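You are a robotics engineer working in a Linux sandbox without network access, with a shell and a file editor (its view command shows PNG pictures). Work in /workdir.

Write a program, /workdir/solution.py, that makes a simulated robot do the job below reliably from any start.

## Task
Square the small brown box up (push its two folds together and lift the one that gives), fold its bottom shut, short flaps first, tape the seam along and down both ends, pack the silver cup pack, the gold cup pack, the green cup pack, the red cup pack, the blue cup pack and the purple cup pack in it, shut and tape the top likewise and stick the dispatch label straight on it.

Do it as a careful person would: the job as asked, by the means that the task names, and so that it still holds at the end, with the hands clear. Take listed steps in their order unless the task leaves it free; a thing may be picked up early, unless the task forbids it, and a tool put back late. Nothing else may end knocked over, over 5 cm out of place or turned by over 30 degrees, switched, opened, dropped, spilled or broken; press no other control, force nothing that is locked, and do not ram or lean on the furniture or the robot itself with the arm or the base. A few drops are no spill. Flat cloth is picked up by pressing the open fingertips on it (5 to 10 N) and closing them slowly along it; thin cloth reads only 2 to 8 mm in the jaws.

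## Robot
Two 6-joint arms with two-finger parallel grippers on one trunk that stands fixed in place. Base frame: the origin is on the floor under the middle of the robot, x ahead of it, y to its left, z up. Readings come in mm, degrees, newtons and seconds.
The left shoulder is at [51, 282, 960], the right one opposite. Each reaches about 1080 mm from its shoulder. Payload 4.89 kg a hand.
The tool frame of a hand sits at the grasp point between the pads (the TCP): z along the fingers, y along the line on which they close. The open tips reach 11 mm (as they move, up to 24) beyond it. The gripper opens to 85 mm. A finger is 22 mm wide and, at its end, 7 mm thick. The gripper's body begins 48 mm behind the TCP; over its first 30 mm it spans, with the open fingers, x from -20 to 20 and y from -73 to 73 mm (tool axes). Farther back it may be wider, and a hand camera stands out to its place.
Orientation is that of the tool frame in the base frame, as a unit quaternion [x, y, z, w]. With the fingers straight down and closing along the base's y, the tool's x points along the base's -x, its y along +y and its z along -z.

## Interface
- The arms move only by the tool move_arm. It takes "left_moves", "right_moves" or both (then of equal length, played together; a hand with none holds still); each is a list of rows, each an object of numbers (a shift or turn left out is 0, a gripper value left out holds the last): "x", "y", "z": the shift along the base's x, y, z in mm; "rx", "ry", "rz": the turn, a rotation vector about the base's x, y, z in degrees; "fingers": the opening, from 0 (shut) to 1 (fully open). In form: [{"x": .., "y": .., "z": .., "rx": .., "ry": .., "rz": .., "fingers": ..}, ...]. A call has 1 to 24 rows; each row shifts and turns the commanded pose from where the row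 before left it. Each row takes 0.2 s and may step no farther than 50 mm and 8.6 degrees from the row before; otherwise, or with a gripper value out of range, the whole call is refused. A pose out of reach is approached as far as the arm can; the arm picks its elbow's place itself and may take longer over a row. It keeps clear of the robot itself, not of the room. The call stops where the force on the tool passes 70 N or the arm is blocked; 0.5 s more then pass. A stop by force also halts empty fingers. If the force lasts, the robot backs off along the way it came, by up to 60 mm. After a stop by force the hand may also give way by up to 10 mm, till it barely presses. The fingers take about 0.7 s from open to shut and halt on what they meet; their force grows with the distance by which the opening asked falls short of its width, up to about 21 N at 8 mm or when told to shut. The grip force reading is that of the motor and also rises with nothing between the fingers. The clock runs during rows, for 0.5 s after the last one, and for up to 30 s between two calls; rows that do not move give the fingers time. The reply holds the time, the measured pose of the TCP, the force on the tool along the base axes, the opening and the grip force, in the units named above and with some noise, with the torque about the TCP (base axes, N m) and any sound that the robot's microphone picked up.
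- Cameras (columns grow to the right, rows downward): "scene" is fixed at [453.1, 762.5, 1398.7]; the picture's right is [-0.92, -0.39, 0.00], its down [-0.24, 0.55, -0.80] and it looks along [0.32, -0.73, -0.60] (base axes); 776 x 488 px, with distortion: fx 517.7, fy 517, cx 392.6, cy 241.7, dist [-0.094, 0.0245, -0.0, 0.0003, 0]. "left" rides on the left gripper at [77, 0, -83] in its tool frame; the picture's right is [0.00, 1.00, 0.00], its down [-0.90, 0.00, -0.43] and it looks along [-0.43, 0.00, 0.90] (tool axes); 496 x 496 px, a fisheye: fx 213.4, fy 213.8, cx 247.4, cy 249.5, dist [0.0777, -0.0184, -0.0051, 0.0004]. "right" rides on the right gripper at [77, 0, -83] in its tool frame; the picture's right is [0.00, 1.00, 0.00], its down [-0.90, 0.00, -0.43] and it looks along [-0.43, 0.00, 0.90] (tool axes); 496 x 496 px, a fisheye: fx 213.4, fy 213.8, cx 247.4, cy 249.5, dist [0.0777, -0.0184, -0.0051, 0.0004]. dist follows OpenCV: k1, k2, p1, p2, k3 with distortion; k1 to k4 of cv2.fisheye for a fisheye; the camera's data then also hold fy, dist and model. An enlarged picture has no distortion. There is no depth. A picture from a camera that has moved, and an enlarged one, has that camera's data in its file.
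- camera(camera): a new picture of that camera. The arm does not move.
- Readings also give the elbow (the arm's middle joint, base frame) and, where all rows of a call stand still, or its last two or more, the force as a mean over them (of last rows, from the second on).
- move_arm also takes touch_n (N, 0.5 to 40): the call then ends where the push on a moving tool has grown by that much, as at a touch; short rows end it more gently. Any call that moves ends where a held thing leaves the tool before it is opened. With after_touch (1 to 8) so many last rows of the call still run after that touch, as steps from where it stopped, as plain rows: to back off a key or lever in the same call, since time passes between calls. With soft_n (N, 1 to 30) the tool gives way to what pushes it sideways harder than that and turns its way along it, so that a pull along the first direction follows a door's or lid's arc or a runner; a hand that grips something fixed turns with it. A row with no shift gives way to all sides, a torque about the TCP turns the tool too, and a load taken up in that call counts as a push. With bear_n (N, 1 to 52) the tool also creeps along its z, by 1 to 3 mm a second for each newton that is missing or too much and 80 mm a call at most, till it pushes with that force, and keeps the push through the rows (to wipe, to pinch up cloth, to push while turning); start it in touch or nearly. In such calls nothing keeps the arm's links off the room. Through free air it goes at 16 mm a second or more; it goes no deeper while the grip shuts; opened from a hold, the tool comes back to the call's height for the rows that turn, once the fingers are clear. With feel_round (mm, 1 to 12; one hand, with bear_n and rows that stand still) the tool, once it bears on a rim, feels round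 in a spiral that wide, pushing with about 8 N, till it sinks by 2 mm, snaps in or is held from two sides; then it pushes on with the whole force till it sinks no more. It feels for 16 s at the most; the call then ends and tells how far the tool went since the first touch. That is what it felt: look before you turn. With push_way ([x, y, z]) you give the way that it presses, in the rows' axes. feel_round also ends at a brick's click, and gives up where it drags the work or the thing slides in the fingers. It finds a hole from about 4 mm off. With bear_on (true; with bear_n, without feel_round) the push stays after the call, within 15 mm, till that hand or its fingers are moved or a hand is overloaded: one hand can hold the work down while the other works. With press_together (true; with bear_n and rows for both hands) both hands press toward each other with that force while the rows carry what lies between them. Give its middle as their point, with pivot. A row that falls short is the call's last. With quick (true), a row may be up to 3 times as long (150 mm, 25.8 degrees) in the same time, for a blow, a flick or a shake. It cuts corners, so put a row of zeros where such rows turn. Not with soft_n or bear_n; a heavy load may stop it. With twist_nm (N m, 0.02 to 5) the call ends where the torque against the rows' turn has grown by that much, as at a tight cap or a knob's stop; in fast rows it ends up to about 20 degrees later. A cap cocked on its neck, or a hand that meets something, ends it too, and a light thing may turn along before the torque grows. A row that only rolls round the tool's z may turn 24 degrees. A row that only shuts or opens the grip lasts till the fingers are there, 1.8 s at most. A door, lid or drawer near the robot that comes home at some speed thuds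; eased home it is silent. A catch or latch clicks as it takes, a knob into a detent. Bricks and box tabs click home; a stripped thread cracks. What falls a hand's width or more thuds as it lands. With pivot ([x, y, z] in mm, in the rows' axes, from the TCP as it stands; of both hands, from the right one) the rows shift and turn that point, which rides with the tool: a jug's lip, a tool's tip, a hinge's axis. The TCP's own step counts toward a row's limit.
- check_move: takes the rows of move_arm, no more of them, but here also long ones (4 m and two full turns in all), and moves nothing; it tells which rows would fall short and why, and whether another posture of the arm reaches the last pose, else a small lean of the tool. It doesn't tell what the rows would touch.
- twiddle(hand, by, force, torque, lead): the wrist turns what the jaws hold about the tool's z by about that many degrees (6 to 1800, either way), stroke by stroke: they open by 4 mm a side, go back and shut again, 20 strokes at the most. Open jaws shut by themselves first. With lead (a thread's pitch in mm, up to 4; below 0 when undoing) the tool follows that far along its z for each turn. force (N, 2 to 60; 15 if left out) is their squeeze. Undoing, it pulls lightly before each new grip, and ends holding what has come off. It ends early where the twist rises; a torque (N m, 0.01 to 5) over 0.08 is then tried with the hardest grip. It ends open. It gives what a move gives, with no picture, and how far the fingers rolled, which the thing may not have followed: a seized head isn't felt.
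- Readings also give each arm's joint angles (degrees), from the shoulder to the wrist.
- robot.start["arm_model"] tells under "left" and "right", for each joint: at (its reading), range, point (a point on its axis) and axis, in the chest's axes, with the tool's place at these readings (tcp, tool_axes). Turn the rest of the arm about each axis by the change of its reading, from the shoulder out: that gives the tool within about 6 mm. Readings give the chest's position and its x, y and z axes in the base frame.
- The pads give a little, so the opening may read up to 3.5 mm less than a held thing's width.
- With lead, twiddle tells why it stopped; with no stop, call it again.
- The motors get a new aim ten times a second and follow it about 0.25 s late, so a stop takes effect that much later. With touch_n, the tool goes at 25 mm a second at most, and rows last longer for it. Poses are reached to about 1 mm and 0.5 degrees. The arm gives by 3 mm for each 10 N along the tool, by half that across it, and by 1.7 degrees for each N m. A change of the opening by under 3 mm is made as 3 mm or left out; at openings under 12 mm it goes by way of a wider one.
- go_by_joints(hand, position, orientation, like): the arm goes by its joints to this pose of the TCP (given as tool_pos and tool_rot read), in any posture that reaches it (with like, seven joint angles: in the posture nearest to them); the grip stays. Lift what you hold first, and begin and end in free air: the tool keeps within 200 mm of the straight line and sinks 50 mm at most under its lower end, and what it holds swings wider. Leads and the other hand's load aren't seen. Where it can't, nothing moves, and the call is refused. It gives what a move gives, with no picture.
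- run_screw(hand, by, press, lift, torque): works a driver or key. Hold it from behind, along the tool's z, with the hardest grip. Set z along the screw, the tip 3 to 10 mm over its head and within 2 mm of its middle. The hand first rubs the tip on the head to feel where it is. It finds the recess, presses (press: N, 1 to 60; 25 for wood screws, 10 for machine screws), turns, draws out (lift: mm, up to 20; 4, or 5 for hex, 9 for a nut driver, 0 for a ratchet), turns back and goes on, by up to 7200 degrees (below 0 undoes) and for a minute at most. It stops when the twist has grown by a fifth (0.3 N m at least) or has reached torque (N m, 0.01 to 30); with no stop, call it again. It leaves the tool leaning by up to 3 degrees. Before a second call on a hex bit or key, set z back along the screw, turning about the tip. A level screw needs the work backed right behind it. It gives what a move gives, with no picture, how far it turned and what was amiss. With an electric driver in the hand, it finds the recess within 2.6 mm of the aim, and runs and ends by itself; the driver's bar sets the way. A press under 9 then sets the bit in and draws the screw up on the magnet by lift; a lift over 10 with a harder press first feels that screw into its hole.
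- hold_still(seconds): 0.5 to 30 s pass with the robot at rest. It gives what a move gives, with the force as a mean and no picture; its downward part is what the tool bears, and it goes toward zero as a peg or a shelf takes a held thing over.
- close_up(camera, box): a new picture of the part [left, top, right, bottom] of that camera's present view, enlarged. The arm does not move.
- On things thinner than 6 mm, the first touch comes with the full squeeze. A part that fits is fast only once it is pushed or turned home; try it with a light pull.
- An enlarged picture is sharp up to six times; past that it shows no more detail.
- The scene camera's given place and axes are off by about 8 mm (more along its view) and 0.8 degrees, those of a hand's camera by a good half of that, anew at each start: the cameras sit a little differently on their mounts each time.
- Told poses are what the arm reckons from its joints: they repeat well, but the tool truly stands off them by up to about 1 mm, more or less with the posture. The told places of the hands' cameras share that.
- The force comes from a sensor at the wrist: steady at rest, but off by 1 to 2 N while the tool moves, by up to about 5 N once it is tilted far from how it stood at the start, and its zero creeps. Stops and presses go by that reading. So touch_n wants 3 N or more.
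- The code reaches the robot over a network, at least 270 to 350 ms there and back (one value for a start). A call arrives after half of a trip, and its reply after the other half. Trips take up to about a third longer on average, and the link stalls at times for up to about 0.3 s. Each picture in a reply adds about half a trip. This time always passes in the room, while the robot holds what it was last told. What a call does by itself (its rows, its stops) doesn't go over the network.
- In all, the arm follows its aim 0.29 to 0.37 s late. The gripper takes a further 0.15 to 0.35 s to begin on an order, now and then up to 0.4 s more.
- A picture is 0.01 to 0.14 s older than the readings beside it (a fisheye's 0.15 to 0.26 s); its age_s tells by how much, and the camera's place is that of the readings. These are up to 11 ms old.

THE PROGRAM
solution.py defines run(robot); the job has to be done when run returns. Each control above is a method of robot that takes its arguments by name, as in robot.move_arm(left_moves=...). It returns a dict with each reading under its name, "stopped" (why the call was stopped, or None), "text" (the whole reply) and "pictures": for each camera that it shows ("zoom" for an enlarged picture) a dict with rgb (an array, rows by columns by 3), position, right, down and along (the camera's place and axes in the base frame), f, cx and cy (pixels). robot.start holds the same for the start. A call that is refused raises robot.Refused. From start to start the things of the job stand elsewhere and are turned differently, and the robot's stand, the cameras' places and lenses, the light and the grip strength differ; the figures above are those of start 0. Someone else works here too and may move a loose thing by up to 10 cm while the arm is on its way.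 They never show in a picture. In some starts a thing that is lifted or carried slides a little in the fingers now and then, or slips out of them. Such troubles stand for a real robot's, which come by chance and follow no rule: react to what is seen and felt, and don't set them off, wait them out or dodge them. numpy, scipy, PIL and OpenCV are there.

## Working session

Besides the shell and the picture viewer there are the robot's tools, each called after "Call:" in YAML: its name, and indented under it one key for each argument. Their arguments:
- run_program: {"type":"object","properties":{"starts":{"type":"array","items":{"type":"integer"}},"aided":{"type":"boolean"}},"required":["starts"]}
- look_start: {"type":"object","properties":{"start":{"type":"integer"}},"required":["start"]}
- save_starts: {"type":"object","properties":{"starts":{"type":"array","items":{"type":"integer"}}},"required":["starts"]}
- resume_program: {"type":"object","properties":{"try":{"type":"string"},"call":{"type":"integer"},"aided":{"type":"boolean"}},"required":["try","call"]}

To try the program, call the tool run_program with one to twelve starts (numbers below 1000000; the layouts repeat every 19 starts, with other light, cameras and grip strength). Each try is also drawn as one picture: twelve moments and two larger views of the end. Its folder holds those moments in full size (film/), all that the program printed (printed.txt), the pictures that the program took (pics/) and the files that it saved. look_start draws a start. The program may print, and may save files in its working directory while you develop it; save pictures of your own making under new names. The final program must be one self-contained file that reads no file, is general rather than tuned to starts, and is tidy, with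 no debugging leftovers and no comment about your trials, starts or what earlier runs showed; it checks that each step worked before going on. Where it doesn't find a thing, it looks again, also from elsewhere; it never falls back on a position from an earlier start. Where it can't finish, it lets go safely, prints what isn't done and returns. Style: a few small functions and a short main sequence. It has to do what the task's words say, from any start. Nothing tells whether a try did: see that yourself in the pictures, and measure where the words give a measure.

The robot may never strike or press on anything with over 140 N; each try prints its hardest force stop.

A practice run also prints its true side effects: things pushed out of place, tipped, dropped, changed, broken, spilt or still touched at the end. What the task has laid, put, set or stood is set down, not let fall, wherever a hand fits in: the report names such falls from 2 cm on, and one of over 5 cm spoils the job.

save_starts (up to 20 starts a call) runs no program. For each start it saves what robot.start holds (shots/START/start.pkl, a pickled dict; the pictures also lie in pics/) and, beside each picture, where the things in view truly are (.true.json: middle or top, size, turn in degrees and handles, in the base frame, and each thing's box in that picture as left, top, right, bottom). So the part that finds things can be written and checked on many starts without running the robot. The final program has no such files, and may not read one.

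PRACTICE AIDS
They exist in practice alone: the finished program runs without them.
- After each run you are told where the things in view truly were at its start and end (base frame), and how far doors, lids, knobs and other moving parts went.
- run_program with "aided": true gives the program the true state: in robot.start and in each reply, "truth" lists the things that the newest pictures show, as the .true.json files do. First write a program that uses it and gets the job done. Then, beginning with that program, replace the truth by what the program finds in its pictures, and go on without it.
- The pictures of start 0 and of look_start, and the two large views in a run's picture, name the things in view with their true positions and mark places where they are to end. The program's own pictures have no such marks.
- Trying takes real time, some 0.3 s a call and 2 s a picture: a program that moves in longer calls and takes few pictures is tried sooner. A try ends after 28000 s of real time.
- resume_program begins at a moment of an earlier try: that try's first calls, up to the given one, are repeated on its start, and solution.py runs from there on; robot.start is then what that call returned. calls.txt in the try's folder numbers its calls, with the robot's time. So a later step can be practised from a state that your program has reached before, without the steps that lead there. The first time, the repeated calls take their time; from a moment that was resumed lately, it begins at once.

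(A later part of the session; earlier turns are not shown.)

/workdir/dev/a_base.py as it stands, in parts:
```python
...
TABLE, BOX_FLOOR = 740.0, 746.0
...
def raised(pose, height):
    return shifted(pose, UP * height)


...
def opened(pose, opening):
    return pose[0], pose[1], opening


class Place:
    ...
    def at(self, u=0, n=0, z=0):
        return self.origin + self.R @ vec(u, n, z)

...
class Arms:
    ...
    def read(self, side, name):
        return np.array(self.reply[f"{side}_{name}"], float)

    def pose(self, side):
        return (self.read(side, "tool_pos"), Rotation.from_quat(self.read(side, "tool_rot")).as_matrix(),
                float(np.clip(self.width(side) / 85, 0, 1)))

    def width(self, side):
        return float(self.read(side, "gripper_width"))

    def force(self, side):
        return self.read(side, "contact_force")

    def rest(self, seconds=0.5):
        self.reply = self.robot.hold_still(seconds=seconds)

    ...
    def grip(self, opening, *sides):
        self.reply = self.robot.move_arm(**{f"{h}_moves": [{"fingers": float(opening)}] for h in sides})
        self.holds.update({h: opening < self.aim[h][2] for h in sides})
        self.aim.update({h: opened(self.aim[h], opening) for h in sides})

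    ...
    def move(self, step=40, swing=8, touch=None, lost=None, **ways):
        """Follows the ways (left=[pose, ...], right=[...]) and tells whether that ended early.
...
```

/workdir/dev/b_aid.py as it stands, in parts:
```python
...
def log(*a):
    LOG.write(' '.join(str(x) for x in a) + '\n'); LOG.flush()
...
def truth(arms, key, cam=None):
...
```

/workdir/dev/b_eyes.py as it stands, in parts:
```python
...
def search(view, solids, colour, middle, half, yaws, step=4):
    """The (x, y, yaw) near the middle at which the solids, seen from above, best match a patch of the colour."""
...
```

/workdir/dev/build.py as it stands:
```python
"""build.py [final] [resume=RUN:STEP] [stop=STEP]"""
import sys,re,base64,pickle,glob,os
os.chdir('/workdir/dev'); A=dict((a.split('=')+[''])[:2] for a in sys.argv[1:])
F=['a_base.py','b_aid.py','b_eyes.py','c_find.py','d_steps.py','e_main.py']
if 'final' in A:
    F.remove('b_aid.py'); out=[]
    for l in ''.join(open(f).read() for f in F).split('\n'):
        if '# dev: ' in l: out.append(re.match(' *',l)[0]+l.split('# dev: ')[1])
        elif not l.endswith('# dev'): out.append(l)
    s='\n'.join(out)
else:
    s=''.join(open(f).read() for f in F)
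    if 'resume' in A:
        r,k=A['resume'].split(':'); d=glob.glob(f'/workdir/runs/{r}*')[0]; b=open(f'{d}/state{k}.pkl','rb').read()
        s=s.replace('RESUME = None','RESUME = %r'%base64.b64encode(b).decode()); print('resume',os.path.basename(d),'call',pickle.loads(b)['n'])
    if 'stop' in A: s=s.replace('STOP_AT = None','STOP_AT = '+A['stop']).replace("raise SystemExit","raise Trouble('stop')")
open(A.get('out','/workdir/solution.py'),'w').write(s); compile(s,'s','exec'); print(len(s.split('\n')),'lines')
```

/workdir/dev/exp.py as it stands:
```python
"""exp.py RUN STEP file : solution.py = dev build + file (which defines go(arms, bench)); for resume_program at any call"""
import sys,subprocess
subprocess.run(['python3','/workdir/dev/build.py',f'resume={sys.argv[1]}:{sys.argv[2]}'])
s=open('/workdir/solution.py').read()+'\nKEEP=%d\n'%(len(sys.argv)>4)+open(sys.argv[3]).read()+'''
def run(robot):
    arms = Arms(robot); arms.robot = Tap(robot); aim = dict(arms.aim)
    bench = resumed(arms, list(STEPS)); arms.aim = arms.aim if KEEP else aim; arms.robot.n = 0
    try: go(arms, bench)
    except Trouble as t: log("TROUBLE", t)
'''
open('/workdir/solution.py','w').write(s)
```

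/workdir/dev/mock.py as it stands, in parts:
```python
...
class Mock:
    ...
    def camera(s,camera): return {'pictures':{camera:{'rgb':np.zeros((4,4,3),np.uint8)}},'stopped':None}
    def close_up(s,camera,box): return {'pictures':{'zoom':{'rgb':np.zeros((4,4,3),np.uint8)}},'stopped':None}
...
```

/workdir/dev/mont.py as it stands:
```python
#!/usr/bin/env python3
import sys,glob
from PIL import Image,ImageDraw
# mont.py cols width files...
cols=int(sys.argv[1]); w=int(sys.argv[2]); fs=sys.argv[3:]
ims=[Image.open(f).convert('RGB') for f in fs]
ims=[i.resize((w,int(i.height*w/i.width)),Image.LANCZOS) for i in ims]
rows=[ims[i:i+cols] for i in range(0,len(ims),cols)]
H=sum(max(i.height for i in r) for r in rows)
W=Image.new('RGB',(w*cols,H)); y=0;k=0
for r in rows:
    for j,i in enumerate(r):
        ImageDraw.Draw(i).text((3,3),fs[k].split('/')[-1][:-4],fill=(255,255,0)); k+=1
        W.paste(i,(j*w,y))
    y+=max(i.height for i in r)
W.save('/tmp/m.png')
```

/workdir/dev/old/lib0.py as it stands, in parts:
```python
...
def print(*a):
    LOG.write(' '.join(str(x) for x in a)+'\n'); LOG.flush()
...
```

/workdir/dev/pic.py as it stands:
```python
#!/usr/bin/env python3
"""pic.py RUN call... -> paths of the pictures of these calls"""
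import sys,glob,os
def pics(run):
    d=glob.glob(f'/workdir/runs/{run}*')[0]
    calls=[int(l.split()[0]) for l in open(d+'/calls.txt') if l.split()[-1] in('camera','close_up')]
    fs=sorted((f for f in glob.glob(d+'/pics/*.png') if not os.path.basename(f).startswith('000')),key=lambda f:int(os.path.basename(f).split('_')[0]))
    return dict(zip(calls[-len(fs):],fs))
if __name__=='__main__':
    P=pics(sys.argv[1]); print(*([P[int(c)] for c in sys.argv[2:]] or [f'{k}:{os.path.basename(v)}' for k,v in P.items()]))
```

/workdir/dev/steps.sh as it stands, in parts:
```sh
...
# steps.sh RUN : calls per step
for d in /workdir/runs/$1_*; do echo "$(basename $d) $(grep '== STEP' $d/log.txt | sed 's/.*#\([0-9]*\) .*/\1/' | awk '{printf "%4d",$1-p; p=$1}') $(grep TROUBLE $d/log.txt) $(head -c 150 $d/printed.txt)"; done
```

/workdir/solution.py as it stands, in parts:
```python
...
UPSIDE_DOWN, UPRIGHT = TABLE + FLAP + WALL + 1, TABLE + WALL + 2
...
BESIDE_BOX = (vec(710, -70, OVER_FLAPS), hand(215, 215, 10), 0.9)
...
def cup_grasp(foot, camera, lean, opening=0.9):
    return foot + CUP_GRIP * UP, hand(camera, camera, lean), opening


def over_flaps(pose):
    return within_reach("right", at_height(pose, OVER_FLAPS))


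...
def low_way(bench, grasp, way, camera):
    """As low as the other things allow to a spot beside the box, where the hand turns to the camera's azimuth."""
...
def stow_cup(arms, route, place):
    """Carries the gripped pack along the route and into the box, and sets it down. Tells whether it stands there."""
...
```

```bash
cd /workdir/dev; sed -n 318,326p ../runs/055_start91/calls.txt; cat > /tmp/e1.py <<'E'
def go(arms, bench):
    arms.rest(); p = arms.pose('right'); arms.aim['right'] = opened(p, 48/85)
    F0, T0 = arms.force('right'), arms.read('right', 'ft_torque'); log(p[0], p[1][:,0], p[1][:,2], F0, T0)
    for i in range(5):
        arms.move(right=[raised(arms.aim['right'], -2.5)], step=3); arms.rest()
        log(arms.pose('right')[0], arms.force('right') - F0, (arms.read('right', 'ft_torque') - T0)*1000)
    arms.robot.close_up(camera='scene', box=[330, 60, 600, 330]); arms.robot.camera(camera='left'); arms.robot.camera(camera='right')
    arms.move(right=[raised(arms.aim['right'], 12)], step=3)
E
python3 exp.py 055_start91 5 /tmp/e1.py
```

```text
318 680.2 s move_arm
319 684.0 s move_arm
320 685.4 s hold_still
321 685.7 s camera
322 690.1 s move_arm
323 691.6 s move_arm
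324 694.5 s move_arm
325 695.8 s hold_still
326 697.0 s move_arm
resume 055_start91 call 218
1501 lines
```

Call:
resume_program:
  try: "055_start91"
  call: 322

```text
start 91: the program ran to its end; ended at 708 s after 15 calls; force stops 0; side effects: cup pack is still touched; picture: runs/056_start91/film.png
truly, at the start (base frame, mm): small brown box middle [755.0, 263.0, 742.0], turned -93.0 degrees; silver cup pack middle [791.0, -225.0, 774.0], turned 99.0 degrees; small brown box inside top [710.0, 265.0, 833.0], turned -93.0 degrees; gold cup pack middle [721.0, -80.0, 774.0], turned -94.0 degrees; green cup pack middle [901.0, -189.0, 774.0], turned -62.0 degrees; red cup pack middle [683.0, -179.0, 774.0], turned 69.0 degrees; blue cup pack middle [701.0, -282.0, 774.0], turned -15.0 degrees; purple cup pack middle [946.0, -273.0, 774.0], turned -161.0 degrees; dispatch label middle [1061.0, -137.0, 815.0], turned -87.0 degrees; small brown box back bottom flap middle [651.0, 88.0, 752.0], turned to 0.0 degrees (shut 90.0, open 0.0); small brown box front bottom flap middle [659.0, 268.0, 742.0], turned to 0.0 degrees (shut 90.0, open 0.0); small brown box right bottom flap middle [653.0, 48.0, 745.0], turned to -0.0 degrees (shut 90.0, open 0.0); small brown box left bottom flap middle [664.0, 307.0, 749.0], turned to 0.0 degrees (shut 90.0, open 0.0); small brown box back wall middle [747.0, 84.0, 752.0], turned to 178.0 degrees (shut 90.0, open 0.0); small brown box left wall middle [757.0, 303.0, 749.0], turned to 2.0 degrees (shut 90.0, open 0.0)
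truly, at the end (base frame, mm): small brown box middle [709.0, 223.0, 792.0], turned 0.0 degrees; silver cup pack middle [692.0, 133.0, 778.0], turned 135.0 degrees; green cup pack middle [721.0, 184.0, 810.0], turned -57.0 degrees; red cup pack middle [683.0, -179.0, 774.0], turned 69.0 degrees; purple cup pack middle [946.0, -273.0, 774.0], turned -161.0 degrees; dispatch label middle [1061.0, -137.0, 815.0], turned -87.0 degrees; small brown box front top flap middle [709.0, 224.0, 889.0], turned to -1.1 degrees (shut 90.0, open 0.0); small brown box front bottom flap middle [709.0, 178.0, 742.0], turned to 90.2 degrees (shut 90.0, open 0.0); small brown box right bottom flap middle [796.0, 131.0, 746.0], turned to 90.0 degrees (shut 90.0, open 0.0); small brown box back bottom flap middle [711.0, 85.0, 742.0], turned to 90.2 degrees (shut 90.0, open 0.0); small brown box right wall middle [842.0, 131.0, 792.0], turned to 89.2 degrees (shut 90.0, open 0.0); small brown box left bottom flap middle [624.0, 132.0, 746.0], turned to 90.4 degrees (shut 90.0, open 0.0); small brown box right top flap middle [842.0, 131.0, 885.0], turned to 0.0 degrees (shut 90.0, open 0.0); small brown box back wall middle [711.0, 40.0, 792.0], turned to 90.8 degrees (shut 90.0, open 0.0); small brown box back top flap middle [711.0, 40.0, 889.0], turned to 1.1 degrees (shut 90.0, open 0.0); small brown box left wall middle [578.0, 132.0, 792.0], turned to 89.2 degrees (shut 90.0, open 0.0)
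truly, parts that move: small brown box back bottom flap turns from 90 (shut) to 0 (open) degrees: 0 at the start, 0 to 90.4 on the way, 90.2 at the end; small brown box front bottom flap turns from 90 (shut) to 0 (open) degrees: 0 at the start, 0 to 90.4 on the way, 90.2 at the end; small brown box right bottom flap turns from 90 (shut) to 0 (open) degrees: -0 at the start, -1.1 to 153.8 on the way, 90 at the end; small brown box left bottom flap turns from 90 (shut) to 0 (open) degrees: 0 at the start, -1.1 to 157.6 on the way, 90.4 at the end; small brown box back wall turns from 90 (shut) to 0 (open) degrees: 178 at the start, 45 to 178 on the way, 90.8 at the end; small brown box left wall turns from 90 (shut) to 0 (open) degrees: 2 at the start, 2 to 135 on the way, 89.2 at the end; small brown box left top flap turns from 90 (shut) to 0 (open) degrees: 0 at the start, 0 to 0.7 on the way, 0.7 at the end; small brown box back top flap turns from 90 (shut) to 0 (open) degrees: 0 at the start, 0 to 1.2 on the way, 1.1 at the end
```

```bash
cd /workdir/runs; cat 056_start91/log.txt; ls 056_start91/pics
```

```text
   ! #1 hold_still 691.5 hardest press of base, trunk or arm so far: 42 N
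[721.2 186.6 839.3] [ 0.  -1.  -0.2] [ 0.   0.2 -1. ] [-2.1 -1.  15.6] [0.6 0.  0. ]
   ! #2 move_arm 692.6 hardest press of base, trunk or arm so far: 42 N
   ! #3 hold_still 694.0 hardest press of base, trunk or arm so far: 42 N
[721.3 186.  838.3] [0.1 0.4 2.8] [10. 70. 20.]
   ! #4 move_arm 695.1 hardest press of base, trunk or arm so far: 42 N
   ! #5 hold_still 696.5 hardest press of base, trunk or arm so far: 42 N
[722.  186.8 837.5] [-1.1 -0.4  6.1] [160.  10.  40.]
   ! #6 move_arm 697.9 hardest press of base, trunk or arm so far: 42 N
   ! #7 hold_still 699.2 hardest press of base, trunk or arm so far: 42 N
[720.9 184.6 822.9] [  1.6  -0.5 -15.2] [-440.  -90.  -40.]
   ! #8 move_arm 700.4 hardest press of base, trunk or arm so far: 42 N
   ! #9 hold_still 701.8 hardest press of base, trunk or arm so far: 42 N
[721.  184.6 820.7] [  1.5  -0.5 -15.4] [-430. -100.  -30.]
   ! #10 move_arm 702.9 hardest press of base, trunk or arm so far: 42 N
   ! #11 hold_still 704.3 hardest press of base, trunk or arm so far: 42 N
[721.1 184.7 817.5] [  0.8  -0.3 -15.2] [-470. -210.  -50.]
   ! #15 move_arm 707.7 hardest press of base, trunk or arm so far: 42 N
385_zoom.json
385_zoom.png
386_left.json
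386_left.png
387_right.json
387_right.png
```

View /workdir/runs/056_start91/pics/385_zoom.png

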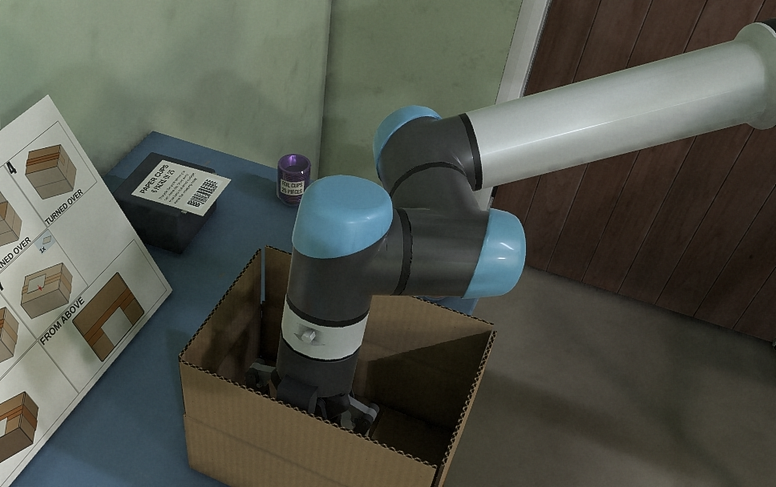

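```bash
cd /workdir/runs; cat > /tmp/sets2.py <<'E'
import glob,re
for f in sorted(glob.glob('0[45]*/log.txt')):
    L=open(f).read().split('\n'); out=[];way=None
    for i,l in enumerate(L):
        if l.startswith('cup, way'): way=re.search(r', (\d+)\)',l); way=way and way[1]
        if l.startswith('set #') and way:
            n=l.split()[1]; m=re.search(r'stopped in row (\d+).*force on the',L[i-1]) if n+' ' in L[i-1] else None
            out.append(way+':'+(m[1] if m else '-'))
    if any(o.startswith('20') for o in out): print(f[:11],' '.join(out))
E
python3 /tmp/sets2.py
```

```text
041_start35 10:- 10:- 20:- 10:9 10:9 10:9
051_start54 10:- 10:- 20:- 10:11 10:11 10:11
051_start59 20:- 10:- 10:- 10:- 10:11 10:11
053_start73 10:- 10:15 20:- 10:13 10:- 10:-
055_start92 10:- 10:- 20:- 10:11 10:- 10:11
```

```bash
cd /workdir/runs; for s in 98 93; do echo == $s; sed -n '/STEP 5/,/STEP 6/p' 055_start$s/log.txt | grep -v "   cup \|locate\|box standing\|T#\|   sag 0 0.[789]\|^cup, way\|stands [01].[09]\|^set\|in row 1 " | sed 's/(right hand): the/ /; s/; the comm.*//' | cut -c1-120 | head -40; done; for s in 89 91 95 96 99 100; do echo -n "$s: "; grep "^   stray\|^   way\|^   stock" 055_start$s/log.txt | tail -4 | sed 's/.*->//' | tr '\n' ';' ; grep -c . /dev/null >/dev/null; tail -1 055_start$s/log.txt | sed 's/.*front//'; done
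```

```text
== 98
== STEP 5 pack the cup packs #216 t=455
   low way (-30, 185, 20) 6.4
   low way (30, 155, 20) 8.5
INJECT 45 row 9 of 16 [ 722.9  138.3 1006. ]
   ! #252 move_arm 518.4 heard: thud
   stock ['silver'] ['green', 'red', 'blue', 'purple']
   stray [739.2  95.9 772. ] 0.9 -> [738.2  95.9 772. ] 320 True 0.92
   way (140, 10, 15, 52.0) 2.9
stray gripped, force 2.7 #279 t=579 | r e[-1.2  1.2  0.1] F[0.0,-0.4,1.2] w48.0
   ! #283 move_arm 590.5 stopped in row 8   force on the tool changed by as much as was asked; the 
   stock ['silver'] ['green', 'red', 'blue', 'purple']
   stray [ 659. -141.  766.] 0.91 -> [ 658. -143.  766.] 260 True 0.92
   low way (30, 155, 20) 8.5
   ! #321 move_arm 662.6 stopped in row 3   force on the tool changed by as much as was asked; the 
   low way (30, 155, 95) 3.5
   sag 0 0.45 true [-0.6 -1.7 -1.6] t0
   ! #341 move_arm 701.1 heard: thud, thud
   stock ['silver', 'green'] ['blue', 'purple']
   stray [ 659. -141.  766.] 0.91 -> [ 658. -143.  766.] 260 True 0.9
   stray [1000.  -32.  766.] 0.54 -> [1014.   29.  766.] 180 True 0.41
   stray [1000.   38.  766.] 0.5 -> [985.  85. 774.] 0 False 0.56
   stray [682.4 194.5 772. ] 0.47 -> [682.4 193.5 772. ] 0 True 0.56
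   stray [ 954. -237.  766.] 0.38 -> [ 973. -234.  766.] 180 True 0.47
   low way (30, 155, 95) 3.5
   sag 0 0.39 true [ 0.3 -3.   0.3] t0
   ! #387 move_arm 787.3 heard: thud, thud, thud, thud
   stock ['silver', 'green'] ['purple']
   stray [ 832. -313.  766.] 0.56 -> [ 838. -315.  766.] 0 True 0.48
   stray [997. -32. 766.] 0.54 -> [1014.   29.  766.] 180 True 0.41
   stray [680.7 192.2 772. ] 0.52 -> [681.7 195.2 772. ] 0 True 0.54
   stray [994.  37. 766.] 0.52 -> [986.  85. 774.] 0 False 0.54
   stray [719.7  96.2 780. ] 0.46 -> [717.7  91.2 780. ] 0 False 0.36
   stray [610.  22. 774.] 0.4 -> [612.   7. 766.] 180 True 0.48
   stray [884.  69. 766.] 0.36 -> [881.  80. 766.] 90 True 0.45
   low way (30, 245, 20) 5.5
INJECT 45 row 14 of 16 [725.2  83.3 865. ]
   ! #439 move_arm 879.1 heard: thud
   stock ['silver', 'green'] []
   stray [654.3  76.6 772. ] 0.88 -> [658.3  77.6 772. ] 190 True 0.9
   stray [1000.  -32.  766.] 0.55 -> [1011.   29.  766.] 180 True 0.41
== 93
== STEP 5 pack the cup packs #216 t=458
   low way (0, 185, 20) 7.1
   low way (30, 155, 20) 8.5
INJECT 45 row 5 of 16 [ 738.8  -26.2 1006. ]
   ! #252 move_arm 522.2 heard: thud
   stock ['silver'] ['gold', 'green', 'red', 'blue', 'purple']
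   low way (30, 155, 20) 8.5
   sag 0 0.68 true [-0.9  9.4  0. ] t180
   stands 0.87 [  0.1   8.5 -51.7] t180
   stock ['silver', 'gold'] ['green', 'red', 'blue', 'purple']
   low way (30, 155, 95) 3.5
   low way (30, 185, 20) 7.5
   ! #352 move_arm 703.0 stopped in row 11   force on the tool changed by as much as was asked; the
   low way (30, 155, 20) 8.5
INJECT 45 row 12 of 16 [656.2 182.9 935.3]
   ! #372 move_arm 739.3 heard: thud
   stock ['silver', 'gold', 'green', 'red'] ['purple']
   stray [655.9 184.8 780. ] 1.0 -> [656.9 182.8 780. ] 0 False 1.0
   way (255, 20, 0, 52.0) -5.3
   ! #397 move_arm 795.4 stopped in row 11   force on the tool changed by as much as was asked; the
stray gripped, force 2.0 #399 t=798 | r e[ 0.1 -0.1  0.5] F[-0.9,-1.3,0.6] w48.5
   ! #403 move_arm 810.1 stopped in row 6   force on the tool changed by as much as was asked; the 
   stock ['silver', 'gold', 'green', 'red'] ['blue', 'purple']
   low way (30, 155, 20) 8.5
   ! #438 move_arm 869.9 stopped in row 11   force on the tool changed by as much as was asked; the
   low way (30, 245, 20) 5.5
   ! #459 move_arm 907.0 stopped in row 11   force on the tool changed by as much as was asked; the
   stock ['silver', 'gold', 'green', 'red', 'blue', 'purple'] []
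== STEP 6 fold the top shut #472 t=932
89:    stock ['silver'] ['green', 'red', 'blue', 'purple']; [627.8 186.8 772. ] 180 True 0.86;   way (270, 0, -8, 68.0) -15.1; [709.0, 221.0, 792.0] 0.0 90
91:    stock ['silver', 'green', 'red'] ['purple']; [ 760. -137.  766.] 260 True 0.91; [664.1  78.6 772. ] 280 True 0.96;   way (100, 10, -10, 52.0) -11.9;   ! #394 move_arm 841.2 hardest press of base, trunk or arm so far: 42 N
95:  [ 663. -203.  766.] 260 True 0.85; [802.4  72.9 772. ] 350 True 0.87; [ 882. -165.  766.] 340 True 0.87;   way (170, 25, 15, 52.0) -25.4; [713.0, 223.0, 792.0] 0.0 90
96:    stock ['silver', 'gold'] ['green', 'red', 'blue', 'purple'];   stock ['silver', 'gold', 'green', 'red', 'blue'] []; [618.9  70.5 772. ] 190 True 0.95;   way (100, -5, 8, 68.0) -28.1; [710.0, 222.0, 792.0] 1.0 90
99:    stock ['silver', 'gold', 'green'] ['blue', 'purple']; [604.4  75.9 772. ] 270 True 0.96;   way (90, 0, 15, 52.0) -31.7; [707.0, 226.0, 792.0] 2.0 90
100:    stock ['silver'] ['red', 'blue', 'purple']; [ 792. -251.  766.] 280 True 0.85; [637.1 193.4 772. ] 180 True 0.88;   way (270, 5, -8, 68.0) -9.0; [712.0, 221.0, 792.0] 0.0 90
```

```bash
cd /workdir/runs; grep -n -B3 "sag 0 0.45\|sag 0 0.39" 055_start98/log.txt | cut -c1-110; python3 ../dev/pic.py 055_start98 | tr ' ' '\n' | awk -F: '$1>330&&$1<342 || $1>378&&$1<388' | tr '\n' ' '; echo; grep -A8 "#278 move_arm" 053_start70/log.txt | cut -c1-130; grep -h "seat" 05[35]_*/log.txt | grep -o "grip [0-9.]*" | sort -k2 -n | awk 'NR==1{print} {l=$0} END{print l}'; for s in 89 90 91 92 93 94 95 96 97 98 99 100; do echo -n "$s:$(grep -m1 -o 'grip [0-9.]*' 055_start$s/log.txt | cut -d' ' -f2) "; done; sed -n 238,252p 055_start95/calls.txt | tr '\n' ';'
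```

```text
165-     T#333 red cup pack [670.0, -216.0, 774.0] -145.0 0
166-cup, way (95, 10) #336 t=688 | r e[-0.1 -0.2  1.1] F[0.5,0.0,0.7] w48.7
167-   low way (30, 155, 95) 3.5
168:   sag 0 0.45 true [-0.6 -1.7 -1.6] t0
--
208-     T#379 blue cup pack [913.0, -230.0, 774.0] -174.0 0
209-cup, way (95, 10) #382 t=774 | r e[0.4 0.1 0. ] F[0.7,-0.1,0.6] w49.2
210-   low way (30, 155, 95) 3.5
211:   sag 0 0.39 true [ 0.3 -3.   0.3] t0
333:381_right.png 340:388_right.png 379:429_right.png 386:437_right.png 
   ! #278 move_arm 577.2 heard: thud stopped in row 12 (right hand): the held thing left the tool; the commanded pose is now th
   sag 20 0.53 true [ -29.7   52.2 -206.8] t1
   cup green [ 822. -101.  803.] 0.08
   cup red [ 679. -233.  803.] 0.99
   cup blue [ 772. -232.  803.] 0.89
   cup purple [942. -39. 803.] 0.81
   strays [658.5 181.6 772. ] 0 True 0.58 [832. -81. 766.] 300 True 0.89
   stock ['silver', 'gold'] ['red', 'blue', 'purple']
     T#294 green cup pack [835.0, -84.0, 766.0] -148.0 90
grip 21.7
grip 43.9
89:29.5 90:36.7 91:21.7 92:38.9 93:31.7 94:24.8 95:30.0 96:35.2 97:28.7 98:32.6 99:32.0 100:36.6 238 532.3 s move_arm;239 533.7 s hold_still;240 534.0 s camera;241 535.7 s move_arm;242 537.1 s hold_still;243 537.5 s camera;244 539.8 s move_arm;245 541.7 s move_arm;246 543.1 s hold_still;247 546.1 s move_arm;248 551.4 s move_arm;249 552.8 s hold_still;250 553.1 s camera;251 556.0 s move_arm;252 557.3 s hold_still;
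```

```bash
cd /workdir/runs; python3 ../dev/mont.py 2 400 055_start98/pics/388_right.png 055_start98/pics/437_right.png; cd ../dev; cat > /tmp/e1.py <<'E'
def go(arms, bench):
    def rd(t): arms.rest(); log(t, arms.width('right'), arms.reply['right_grip_force'], arms.force('right'))
    arms.aim['right'] = opened(arms.pose('right'), .9); rd('open')
    g = arms.aim['right']
    arms.move(right=[raised(g, 60)])
    for w in (48, 45, 42): arms.grip(w / 85, 'right'); rd('empty %d' % w)
    arms.grip(.9, 'right'); arms.move(right=[g], step=12)
    for w in (48, 45, 42): arms.grip(w / 85, 'right'); rd('held %d' % w)
    arms.move(right=[raised(arms.aim['right'], 30)], step=12); rd('lifted')
    arms.move(right=[raised(arms.aim['right'], -30)], step=6); rd('down')
    arms.grip(.9, 'right'); arms.move(right=[raised(arms.aim['right'], 60)]); truth(arms, 'cup', 'right')
E
python3 exp.py 055_start92 5 /tmp/e1.py; grep -m2 "^cup, way" ../runs/055_start92/log.txt;  sed -n 222,228p ../runs/055_start92/calls.txt | tr '\n' ';'
```

```text
resume 055_start92 call 214
1501 lines
cup, way (325, 10) #224 t=488 | r e[0.3 0.2 0.3] F[0.0,-1.1,1.6] w49.1
cup, way (265, 10) #245 t=528 | r e[-0.1 -0.1  0.3] F[-1.0,-1.3,1.6] w49.1
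222 485.6 s move_arm;223 487.2 s move_arm;224 488.5 s hold_still;225 491.4 s move_arm;226 494.9 s move_arm;227 496.2 s hold_still;228 496.5 s camera;
```

View /tmp/m.png

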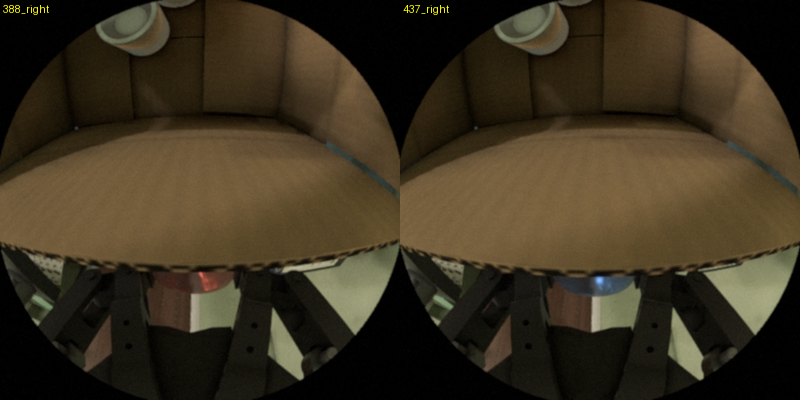

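Call:
resume_program:
  try: "055_start92"
  call: 222
  aided: true

```text
start 92: the program ran to its end; ended at 521 s after 23 calls; force stops 0; side effects: none; picture: runs/057_start92/film.png
truly, at the start (base frame, mm): small brown box middle [738.0, 287.0, 742.0], turned -73.0 degrees; silver cup pack middle [715.0, -165.0, 774.0], turned 147.0 degrees; small brown box inside top [696.0, 274.0, 833.0], turned -73.0 degrees; gold cup pack middle [743.0, -66.0, 774.0], turned -115.0 degrees; green cup pack middle [977.0, -238.0, 774.0], turned -76.0 degrees; red cup pack middle [837.0, -112.0, 774.0], turned -15.0 degrees; blue cup pack middle [639.0, -84.0, 774.0], turned -174.0 degrees; purple cup pack middle [830.0, -206.0, 774.0], turned -13.0 degrees; dispatch label middle [950.0, -127.0, 815.0], turned -82.0 degrees; small brown box front bottom flap middle [646.0, 258.0, 742.0], turned to 0.0 degrees (shut 90.0, open 0.0); small brown box left bottom flap middle [638.0, 298.0, 749.0], turned to 0.0 degrees (shut 90.0, open 0.0); small brown box back bottom flap middle [700.0, 86.0, 752.0], turned to 0.0 degrees (shut 90.0, open 0.0); small brown box right bottom flap middle [715.0, 49.0, 745.0], turned to -0.0 degrees (shut 90.0, open 0.0); small brown box left wall middle [726.0, 325.0, 749.0], turned to 2.0 degrees (shut 90.0, open 0.0); small brown box back wall middle [792.0, 115.0, 752.0], turned to 178.0 degrees (shut 90.0, open 0.0)
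truly, at the end (base frame, mm): small brown box middle [709.0, 221.0, 792.0], turned 0.0 degrees; silver cup pack middle [715.0, -164.0, 774.0], turned 147.0 degrees; small brown box inside top [709.0, 130.0, 748.0], turned 0.0 degrees; gold cup pack middle [743.0, -66.0, 774.0], turned -115.0 degrees; green cup pack middle [977.0, -238.0, 774.0], turned -76.0 degrees; red cup pack middle [837.0, -112.0, 774.0], turned -15.0 degrees; blue cup pack middle [639.0, -84.0, 774.0], turned -174.0 degrees; purple cup pack middle [830.0, -206.0, 774.0], turned -13.0 degrees; dispatch label middle [950.0, -127.0, 815.0], turned -82.0 degrees; small brown box back top flap middle [709.0, 39.0, 889.0], turned to 1.0 degrees (shut 90.0, open 0.0); small brown box back wall middle [709.0, 38.0, 792.0], turned to 90.1 degrees (shut 90.0, open 0.0); small brown box back bottom flap middle [709.0, 83.0, 742.0], turned to 90.3 degrees (shut 90.0, open 0.0); label feeder middle [975.0, -123.0, 777.0], turned -82.0 degrees; red tape gun middle [799.0, 575.0, 769.0], turned 1.0 degrees; small brown box right top flap middle [841.0, 129.0, 885.0], turned to 0.0 degrees (shut 90.0, open 0.0); small brown box left top flap middle [578.0, 130.0, 885.0], turned to 0.3 degrees (shut 90.0, open 0.0)
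truly, parts that move: small brown box front bottom flap turns from 90 (shut) to 0 (open) degrees: 0 at the start, 0 to 90.4 on the way, 90.3 at the end; small brown box left bottom flap turns from 90 (shut) to 0 (open) degrees: 0 at the start, -1.3 to 155.4 on the way, 91.6 at the end; small brown box back bottom flap turns from 90 (shut) to 0 (open) degrees: 0 at the start, 0 to 90.4 on the way, 90.3 at the end; small brown box right bottom flap turns from 90 (shut) to 0 (open) degrees: -0 at the start, -0.6 to 154.7 on the way, 91.7 at the end; small brown box left wall turns from 90 (shut) to 0 (open) degrees: 2 at the start, 2 to 135 on the way, 89.9 at the end; small brown box back wall turns from 90 (shut) to 0 (open) degrees: 178 at the start, 45 to 178 on the way, 90.1 at the end; small brown box left top flap turns from 90 (shut) to 0 (open) degrees: 0 at the start, 0 to 0.3 on the way, 0.3 at the end; small brown box front top flap turns from 90 (shut) to 0 (open) degrees: 0 at the start, 0 to 1 on the way, 0.4 at the end
```

```bash
cd /workdir/runs; cat 057*/log.txt | cut -c1-150
```

```text
open 77.2 0.2 [-0.4 -1.4  0.7]
empty 48 48.1 0.1 [-0.8 -1.1 -0.1]
empty 45 45.1 0.0 [-0.8 -1.1 -0.1]
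empty 42 42.1 0.0 [-0.8 -1.3  0.2]
held 48 49.1 3.2 [-0.3 -1.   2. ]
held 45 47.5 6.7 [-0.8 -1.   3.1]
held 42 45.6 14.2 [-0.4 -0.9  3.8]
lifted 45.6 13.8 [-0.1 -1.1 -0.4]
down 45.6 14.2 [-0.3 -0.9  3.6]
     T#23 silver cup pack [715.0, -164.0, 774.0] 147.0 0
     T#23 gold cup pack [743.0, -66.0, 774.0] -115.0 0
     T#23 green cup pack [977.0, -238.0, 774.0] -76.0 0
     T#23 red cup pack [837.0, -112.0, 774.0] -15.0 0
     T#23 blue cup pack [639.0, -84.0, 774.0] -174.0 0
     T#23 purple cup pack [830.0, -206.0, 774.0] -13.0 0
```

```bash
cd /workdir/dev; cat > /tmp/e1.py <<'E'
def go(arms, bench):
    bench.cups.pop('silver'); bench.cups.pop('gold')
    arms.grip(42 / 85, 'right'); arms.rest(); log(arms.width('right'), arms.reply['right_grip_force'])
    way = (225, 10); place = cup_grasp(bench.box.at(12, 51, BOX_FLOOR - UPRIGHT), bench.box.yaw + 270, 10, 59 / 85)
    log(stow_cup(arms, low_way(bench, arms.aim['right'], way, 270), place)); log(arms.reply['right_grip_force'])
    arms.move(right=[raised(arms.aim['right'], 40)]); truth(arms, 'cup', 'right')
E
python3 exp.py 055_start95 5 /tmp/e1.py
```

```text
resume 055_start95 call 215
1501 lines
```

Call:
resume_program:
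  try: "055_start95"
  call: 244
  aided: true

```text
start 95: the program ran to its end; ended at 561 s after 11 calls; force stops 0; side effects: none; picture: runs/058_start95/film.png
truly, at the start (base frame, mm): silver cup pack middle [686.0, -85.0, 774.0], turned 174.0 degrees; small brown box inside top [644.0, 258.0, 833.0], turned -75.0 degrees; gold cup pack middle [975.0, -240.0, 774.0], turned 172.0 degrees; green cup pack middle [842.0, -99.0, 774.0], turned -93.0 degrees; red cup pack middle [664.0, -228.0, 774.0], turned -95.0 degrees; blue cup pack middle [749.0, -203.0, 774.0], turned -81.0 degrees; purple cup pack middle [829.0, -188.0, 774.0], turned -62.0 degrees; dispatch label middle [962.0, -104.0, 815.0], turned -86.0 degrees; small brown box left bottom flap middle [588.0, 284.0, 749.0], turned to 0.0 degrees (shut 90.0, open 0.0); small brown box front bottom flap middle [594.0, 245.0, 742.0], turned to 0.0 degrees (shut 90.0, open 0.0); small brown box left wall middle [677.0, 308.0, 749.0], turned to 2.0 degrees (shut 90.0, open 0.0); small brown box back bottom flap middle [640.0, 71.0, 752.0], turned to 0.0 degrees (shut 90.0, open 0.0); small brown box back wall middle [733.0, 95.0, 752.0], turned to 178.0 degrees (shut 90.0, open 0.0); small brown box left top flap middle [767.0, 332.0, 749.0], turned to 0.0 degrees (shut 90.0, open 0.0); small brown box front top flap middle [781.0, 294.0, 742.0], turned to 0.0 degrees (shut 90.0, open 0.0); small brown box right wall middle [744.0, 56.0, 745.0], turned to 2.0 degrees (shut 90.0, open 0.0)
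truly, at the end (base frame, mm): small brown box middle [712.0, 222.0, 792.0], turned 0.0 degrees; silver cup pack middle [696.0, 129.0, 778.0], turned -149.0 degrees; small brown box inside top [713.0, 130.0, 748.0], turned 0.0 degrees; gold cup pack middle [678.0, -138.0, 766.0], turned -15.0 degrees; green cup pack middle [842.0, -99.0, 774.0], turned -93.0 degrees; red cup pack middle [664.0, -228.0, 774.0], turned -95.0 degrees; blue cup pack middle [751.0, -207.0, 774.0], turned -81.0 degrees; purple cup pack middle [829.0, -188.0, 774.0], turned -62.0 degrees; dispatch label middle [962.0, -104.0, 815.0], turned -86.0 degrees; small brown box back top flap middle [710.0, 38.0, 889.0], turned to 0.6 degrees (shut 90.0, open 0.0); small brown box right top flap middle [843.0, 131.0, 885.0], turned to -0.0 degrees (shut 90.0, open 0.0); small brown box left top flap middle [580.0, 129.0, 885.0], turned to 0.5 degrees (shut 90.0, open 0.0); small brown box front top flap middle [712.0, 221.0, 889.0], turned to 0.5 degrees (shut 90.0, open 0.0); small brown box back wall middle [710.0, 38.0, 792.0], turned to 89.1 degrees (shut 90.0, open 0.0); small brown box right wall middle [843.0, 130.0, 792.0], turned to 90.9 degrees (shut 90.0, open 0.0); red tape gun middle [801.0, 569.0, 769.0], turned -29.0 degrees
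truly, parts that move: small brown box left bottom flap turns from 90 (shut) to 0 (open) degrees: 0 at the start, -1.9 to 155.8 on the way, 91.4 at the end; small brown box front bottom flap turns from 90 (shut) to 0 (open) degrees: 0 at the start, 0 to 90.4 on the way, 90.2 at the end; small brown box left wall turns from 90 (shut) to 0 (open) degrees: 2 at the start, 2 to 135 on the way, 90.9 at the end; small brown box back bottom flap turns from 90 (shut) to 0 (open) degrees: 0 at the start, 0 to 90.4 on the way, 90.3 at the end; small brown box back wall turns from 90 (shut) to 0 (open) degrees: 178 at the start, 45 to 178 on the way, 89.1 at the end; small brown box left top flap turns from 90 (shut) to 0 (open) degrees: 0 at the start, 0 to 0.5 on the way, 0.5 at the end; small brown box front top flap turns from 90 (shut) to 0 (open) degrees: 0 at the start, 0 to 1.4 on the way, 0.5 at the end; small brown box right wall turns from 90 (shut) to 0 (open) degrees: 2 at the start, 2 to 135 on the way, 90.9 at the end
```

```bash
cd /workdir/runs; cat 058*/log.txt | cut -c1-150
```

```text
45.2 10.5
   low way (30, 185, 95) 2.5
   sag 0 0.86 true [ 0.7  0.4 -1.4] t0
   ! #7 move_arm 557.2 heard: thud stopped in row 7 (right hand): the held thing left the tool; the commanded pose is now the
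   sag 4 0.42 true [ -39.1   97.6 -208.2] t1
False
0.2
     T#11 silver cup pack [696.0, 129.0, 778.0] -149.0 1
     T#11 gold cup pack [678.0, -138.0, 766.0] -15.0 90
     T#11 green cup pack [842.0, -99.0, 774.0] -93.0 0
     T#11 red cup pack [664.0, -228.0, 774.0] -95.0 0
     T#11 blue cup pack [751.0, -207.0, 774.0] -81.0 0
     T#11 purple cup pack [829.0, -188.0, 774.0] -62.0 0
```

```bash
cd /workdir/runs; for d in 054_*; do echo -n "$(echo $d | cut -c10-):$(wc -l < $d/calls.txt) "; done; echo; for f in 041_start27 041_start29 051_start57 051_start61 053_start70; do echo == $f; grep -m1 -B4 -A14 "thud" $f/log.txt | grep "thud\|^cup,\|low way\|stock\|T#.*\( 90\| 180\)$" | cut -c1-110 | head -6; done; grep -c thud 0[345]*/log.txt | grep -v ":0" | tr '\n' ' '
```

```text
77:478 78:505 79:483 80:486 81:481 82:507 83:485 84:484 85:484 86:481 87:479 88:176 
== 041_start27
cup, way (205, 10) #299 t=634 | r e[-0.2 -0.2  0.8] F[0.7,-0.1,1.0] w49.1
   ! #303 move_arm 640.7 heard: thud stopped in row 10 (right hand): the held thing left the tool; the command
   ! #304 move_arm 642.0 heard: thud, thud
     T#327 bbf=90 btf=1 bw=92 ftf=0 ltf=0 rtf=0 rw=88 | in None None | front [709.0, 222.0, 792.0] -1.0 90
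== 041_start29
cup, way (205, 10) #339 t=682 | r e[-0.1  0.3  0.4] F[0.9,0.4,2.0] w49.1
   ! #346 move_arm 693.2 heard: thud stopped in row 9 (right hand): the held thing left the tool; the commande
     T#370 btf=0 bw=91 ftf=1 ltf=0 rtf=0 rw=89 | in None None | front [708.0, 222.0, 792.0] -1.0 90
== 051_start57
== 051_start61
cup, way (95, 10) #338 t=712 | r e[-0.2  0.1 -0.1] F[0.0,0.3,1.5] w48.9
   low way (30, 245, 20) 5.5
   ! #343 move_arm 721.4 heard: thud stopped in row 7 (right hand): the held thing left the tool; the commande
   stock ['silver', 'gold', 'green', 'red', 'blue'] []
     T#359 purple cup pack [855.0, 8.0, 774.0] 45.0 180
     T#362 purple cup pack [855.0, 8.0, 774.0] 45.0 180
== 053_start70
cup, way (95, 10) #273 t=567 | r e[ 0.2 -0.2  0.3] F[0.1,1.1,0.8] w48.4
   low way (90, 245, 20) 4.9
   ! #278 move_arm 577.2 heard: thud stopped in row 12 (right hand): the held thing left the tool; the command
   stock ['silver', 'gold'] ['red', 'blue', 'purple']
     T#294 green cup pack [835.0, -84.0, 766.0] -148.0 90
037_start38/log.txt:1 038_start28/log.txt:1 041_start27/log.txt:2 041_start29/log.txt:1 050_start21/log.txt:4 050_start26/log.txt:5 050_start28/log.txt:4 050_start30/log.txt:3 050_start31/log.txt:2 050_start33/log.txt:3 050_start35/log.txt:4 050_start36/log.txt:4 051_start61/log.txt:1 053_start65/log.txt:2 053_start66/log.txt:1 053_start67/log.txt:1 053_start68/log.txt:1 053_start70/log.txt:1 053_start71/log.txt:2 053_start72/log.txt:3 053_start73/log.txt:1 053_start74/log.txt:1 053_start75/log.txt:1 053_start76/log.txt:1 055_start100/log.txt:2 055_start89/log.txt:1 055_start90/log.txt:1 055_start91/log.txt:2 055_start92/log.txt:1 055_start93/log.txt:3 055_start94/log.txt:3 055_start95/log.txt:1 055_start96/log.txt:1 055_start98/log.txt:4 055_start99/log.txt:1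 058_start95/log.txt:1 
```

```bash
cd /workdir/runs; cat 04*/log.txt 05[135]_*/log.txt | grep "^   sag\|^   stands" | python3 -c "
import sys,re
S=[];T=[]
for l in sys.stdin:
    m=re.search(r'\[(.*?)\] t(\d+)',l)
    if not m: continue
    v=list(map(float,m[1].split()))
    if l.startswith('   sag') and v[2]>-100: S.append((round(v[2],1),int(m[2]),l.split()[1]))
    if l.startswith('   stands'): T.append((float(l.split()[1]),int(m[2]),v[2]))
print(len(S),sorted(S)[:14]); print(sorted(S,key=lambda s:-s[1])[:6]); print(len(T),sorted(T)[:8])"; cat ../dev/kin.py | head -50; cat ../dev/mc.py
```

```text
420 [(-99.3, 0, '4'), (-21.0, 0, '0'), (-20.3, 0, '16'), (-20.2, 0, '20'), (-20.1, 0, '28'), (-20.1, 0, '4'), (-19.6, 0, '16'), (-19.4, 0, '20'), (-19.4, 0, '20'), (-19.3, 0, '24'), (-18.7, 0, '20'), (-13.0, 0, '12'), (-10.3, 0, '12'), (-10.2, 1, '12')]
[(0.0, 180, '0'), (-0.2, 10, '4'), (-1.0, 1, '4'), (-0.8, 1, '0'), (-0.7, 1, '0'), (-0.1, 1, '4')]
160 [(0.17, 1, -52.4), (0.86, 0, -52.4), (0.87, 0, -52.4), (0.87, 0, -52.4), (0.87, 180, -51.7), (0.88, 0, -52.4), (0.88, 0, -52.4), (0.88, 0, -52.3)]
import numpy as np,pickle
from scipy.spatial.transform import Rotation as Rot
M=pickle.load(open('/workdir/shots/0/start.pkl','rb'))['arm_model']
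IDX=[0,1,3,4,5,6]
def rv(a,t):
    K=np.array([[0,-a[2],a[1]],[a[2],0,-a[0]],[-a[1],a[0],0]]); return np.eye(3)+np.sin(t)*K+(1-np.cos(t))*K@K
class Arm:
    def __init__(s,h):
        m=M[h]; s.h=h
        s.at=np.array(m['at'])[IDX]; s.P=np.array(m['point'])[IDX]+[0,0,960]; s.Ax=np.array(m['axis'])[IDX]; s.Ax/=np.linalg.norm(s.Ax,axis=1)[:,None]
        s.rng=np.array(m['range'])[IDX]; s.tcp=np.array(m['tcp'])+[0,0,960]; s.R0=Rot.from_matrix(np.array(m['tool_axes']).T).as_matrix()
    def fk(s,q):
        R=np.eye(3);t=np.zeros(3);P=[];Ax=[]
        for i in range(6):
            P.append(R@s.P[i]+t);Ax.append(R@s.Ax[i])
            r=rv(s.Ax[i],np.radians(q[i]-s.at[i])); t=t+R@(s.P[i]-r@s.P[i]); R=R@r
        return R@s.tcp+t,R@s.R0,np.array(P),np.array(Ax)
    def ik(s,p,R,q0,it=60,clip=True):
        q=np.array(q0,float)
        for _ in range(it):
            pp,RR,P,Ax=s.fk(q)
            e=np.r_[(p-pp)/300,Rot.from_matrix(R@RR.T).as_rotvec()]
            if np.linalg.norm(e)<1e-4: break
            J=np.r_[np.cross(Ax,pp-P).T/300,Ax.T]
            d=np.linalg.solve(J.T@J+1e-4*np.eye(6),J.T@e); d*=min(1,0.3/np.abs(d).max())
            q+=np.degrees(d)
            if clip: q=np.clip(q,s.rng[:,0],s.rng[:,1])
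        return q,np.linalg.norm(e)*300
    def allik(s,p,R,n=40):
        rs=np.random.RandomState(0); out=[]
        for _ in range(n):
            q,e=s.ik(p,R,rs.uniform(s.rng[:,0],s.rng[:,1]))
            if e<1 and not any(np.abs(q-o).max()<2 for o in out): out.append(q)
        return out
ARM={h:Arm(h) for h in('left','right')}
if __name__=='__main__':
    np.set_printoptions(precision=1,suppress=True)
    print(ARM['left'].fk([-25.3,9.3,87.9,97.1,89.8,-25.3])[:3])
    print(ARM['right'].fk([1,54.9,25.2,80.1,90,1])[:3])
"""share of fallen packs at which the hand has room"""
import sys,random,numpy as np,os,lay
from multiprocessing import Pool
os.chdir('/tmp'); exec(open('/workdir/solution.py').read())
def one(a):
    kind,seed=a; rnd=random.Random(seed); T=lay.truth(seed%19); l=T['dispatch label']; b=Bench.__new__(Bench); b.gun=Place(700,600,769,0); b.label=Place(*l['centre'],l['yaw']+90); b.packed={}; b.strays=[]
    cols=list(CUP_TINTS); b.cups={k:vec(*T[k+' cup pack']['centre'][:2],740) for k in cols}
    b.box=b.room_for_box(710,130,UPRIGHT,0,32); k=rnd.randrange(6); b.cups={}
    for c,(u,n,_) in zip(cols[:k],SLOTS): b.packed[c]=b.box.at(u,n,746-843)
    while 1:
        yaw=rnd.randrange(0,360,10)
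        if kind=='box': s=Stray(*b.box.at(rnd.uniform(-110,110),rnd.uniform(-70,70))[:2],746,yaw,True)
        elif kind=='wall': s=Stray(*b.box.at(rnd.uniform(-110,180),rnd.uniform(-150,-90))[:2],740,yaw,True)
        else: s=Stray(rnd.uniform(600,980),rnd.uniform(-310,40),740,yaw,True)
        if b.room(np.array([s.at(-8),s.at(12)]),kind=='box').min()>25 and b.room(np.array([s.at(34,26),s.at(34,-26)]),kind=='box').min()>0: break
    w=stray_way(b,s); g=stray_grasp(s.origin,*w); r=hand_room(b,g,55); W=way_down(b,g); W=[*W,g]
    A=Arms.__new__(Arms); A.aim={'right':W[0]}; p=min(hand_room(b,q['right'],0) if overreach('right',q['right'])<1 else 15 for q in A._steps({'right':W},10,3))
    return r,p,k,((s.origin-b.box.origin)[:2]).round(),yaw,w
if __name__=='__main__':
  for kind in sys.argv[2:]:
    R=Pool(2).map(one,[(kind,s) for s in range(int(sys.argv[1]))]); r=np.array([x[0] for x in R]); p=np.array([x[1] for x in R])
    print(kind,'room>0 %.2f >-7 %.2f >-12 %.2f; path worse %.2f'%((r>0).mean(),(r>-7).mean(),(r>-12).mean(),((r>-7)&(p<np.minimum(r,0)-3)).mean()))
    for x in [x for x in R if x[0]<-7][:8]+[x for x in R if x[0]>-7 and x[1]<min(x[0],0)-3][:6]: print('   %.0f %.0f'%x[:2],*x[2:])
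```

```bash
cd /workdir/dev; cat > /tmp/e1.py <<'E'
def go(arms, bench):
    def tell(t):
        arms.rest(); F = arms.force('right'); arms.robot.camera(camera='scene'); T = arms.robot.T
        log(t, F, T['small brown box']['centre'], [(k.split()[3], v['now']) for k, v in T.items() if 'top flap' in k and k.split()[3] in ('front', 'back')])
    arms.aim['right'] = opened(arms.pose('right'), .9); box = bench.box; log(box.origin, box.yaw)
    at = lambda n, z=0: cup_grasp(box.at(12, n, BOX_FLOOR - UPRIGHT + z), box.yaw + 270, 15, .6)
    arms.move(right=[raised(arms.aim['right'], 60), over_flaps(arms.aim['right']), BESIDE_BOX, over_flaps(at(52)), at(52, 120)])
    arms.move(right=[at(52, 10)], step=15); tell(52)
    for n in (48, 44, 40, 36, 32): arms.move(right=[at(n, 10)], step=4); tell(n)
    for n in (52, 56, 60, 64, 68, 72): arms.move(right=[at(n, 10)], step=4); tell(n)
    arms.move(right=[at(55, 10), over_flaps(at(55))], step=15)
E
python3 exp.py 055_start92 5 /tmp/e1.py
```

```text
resume 055_start92 call 214
1501 lines
```

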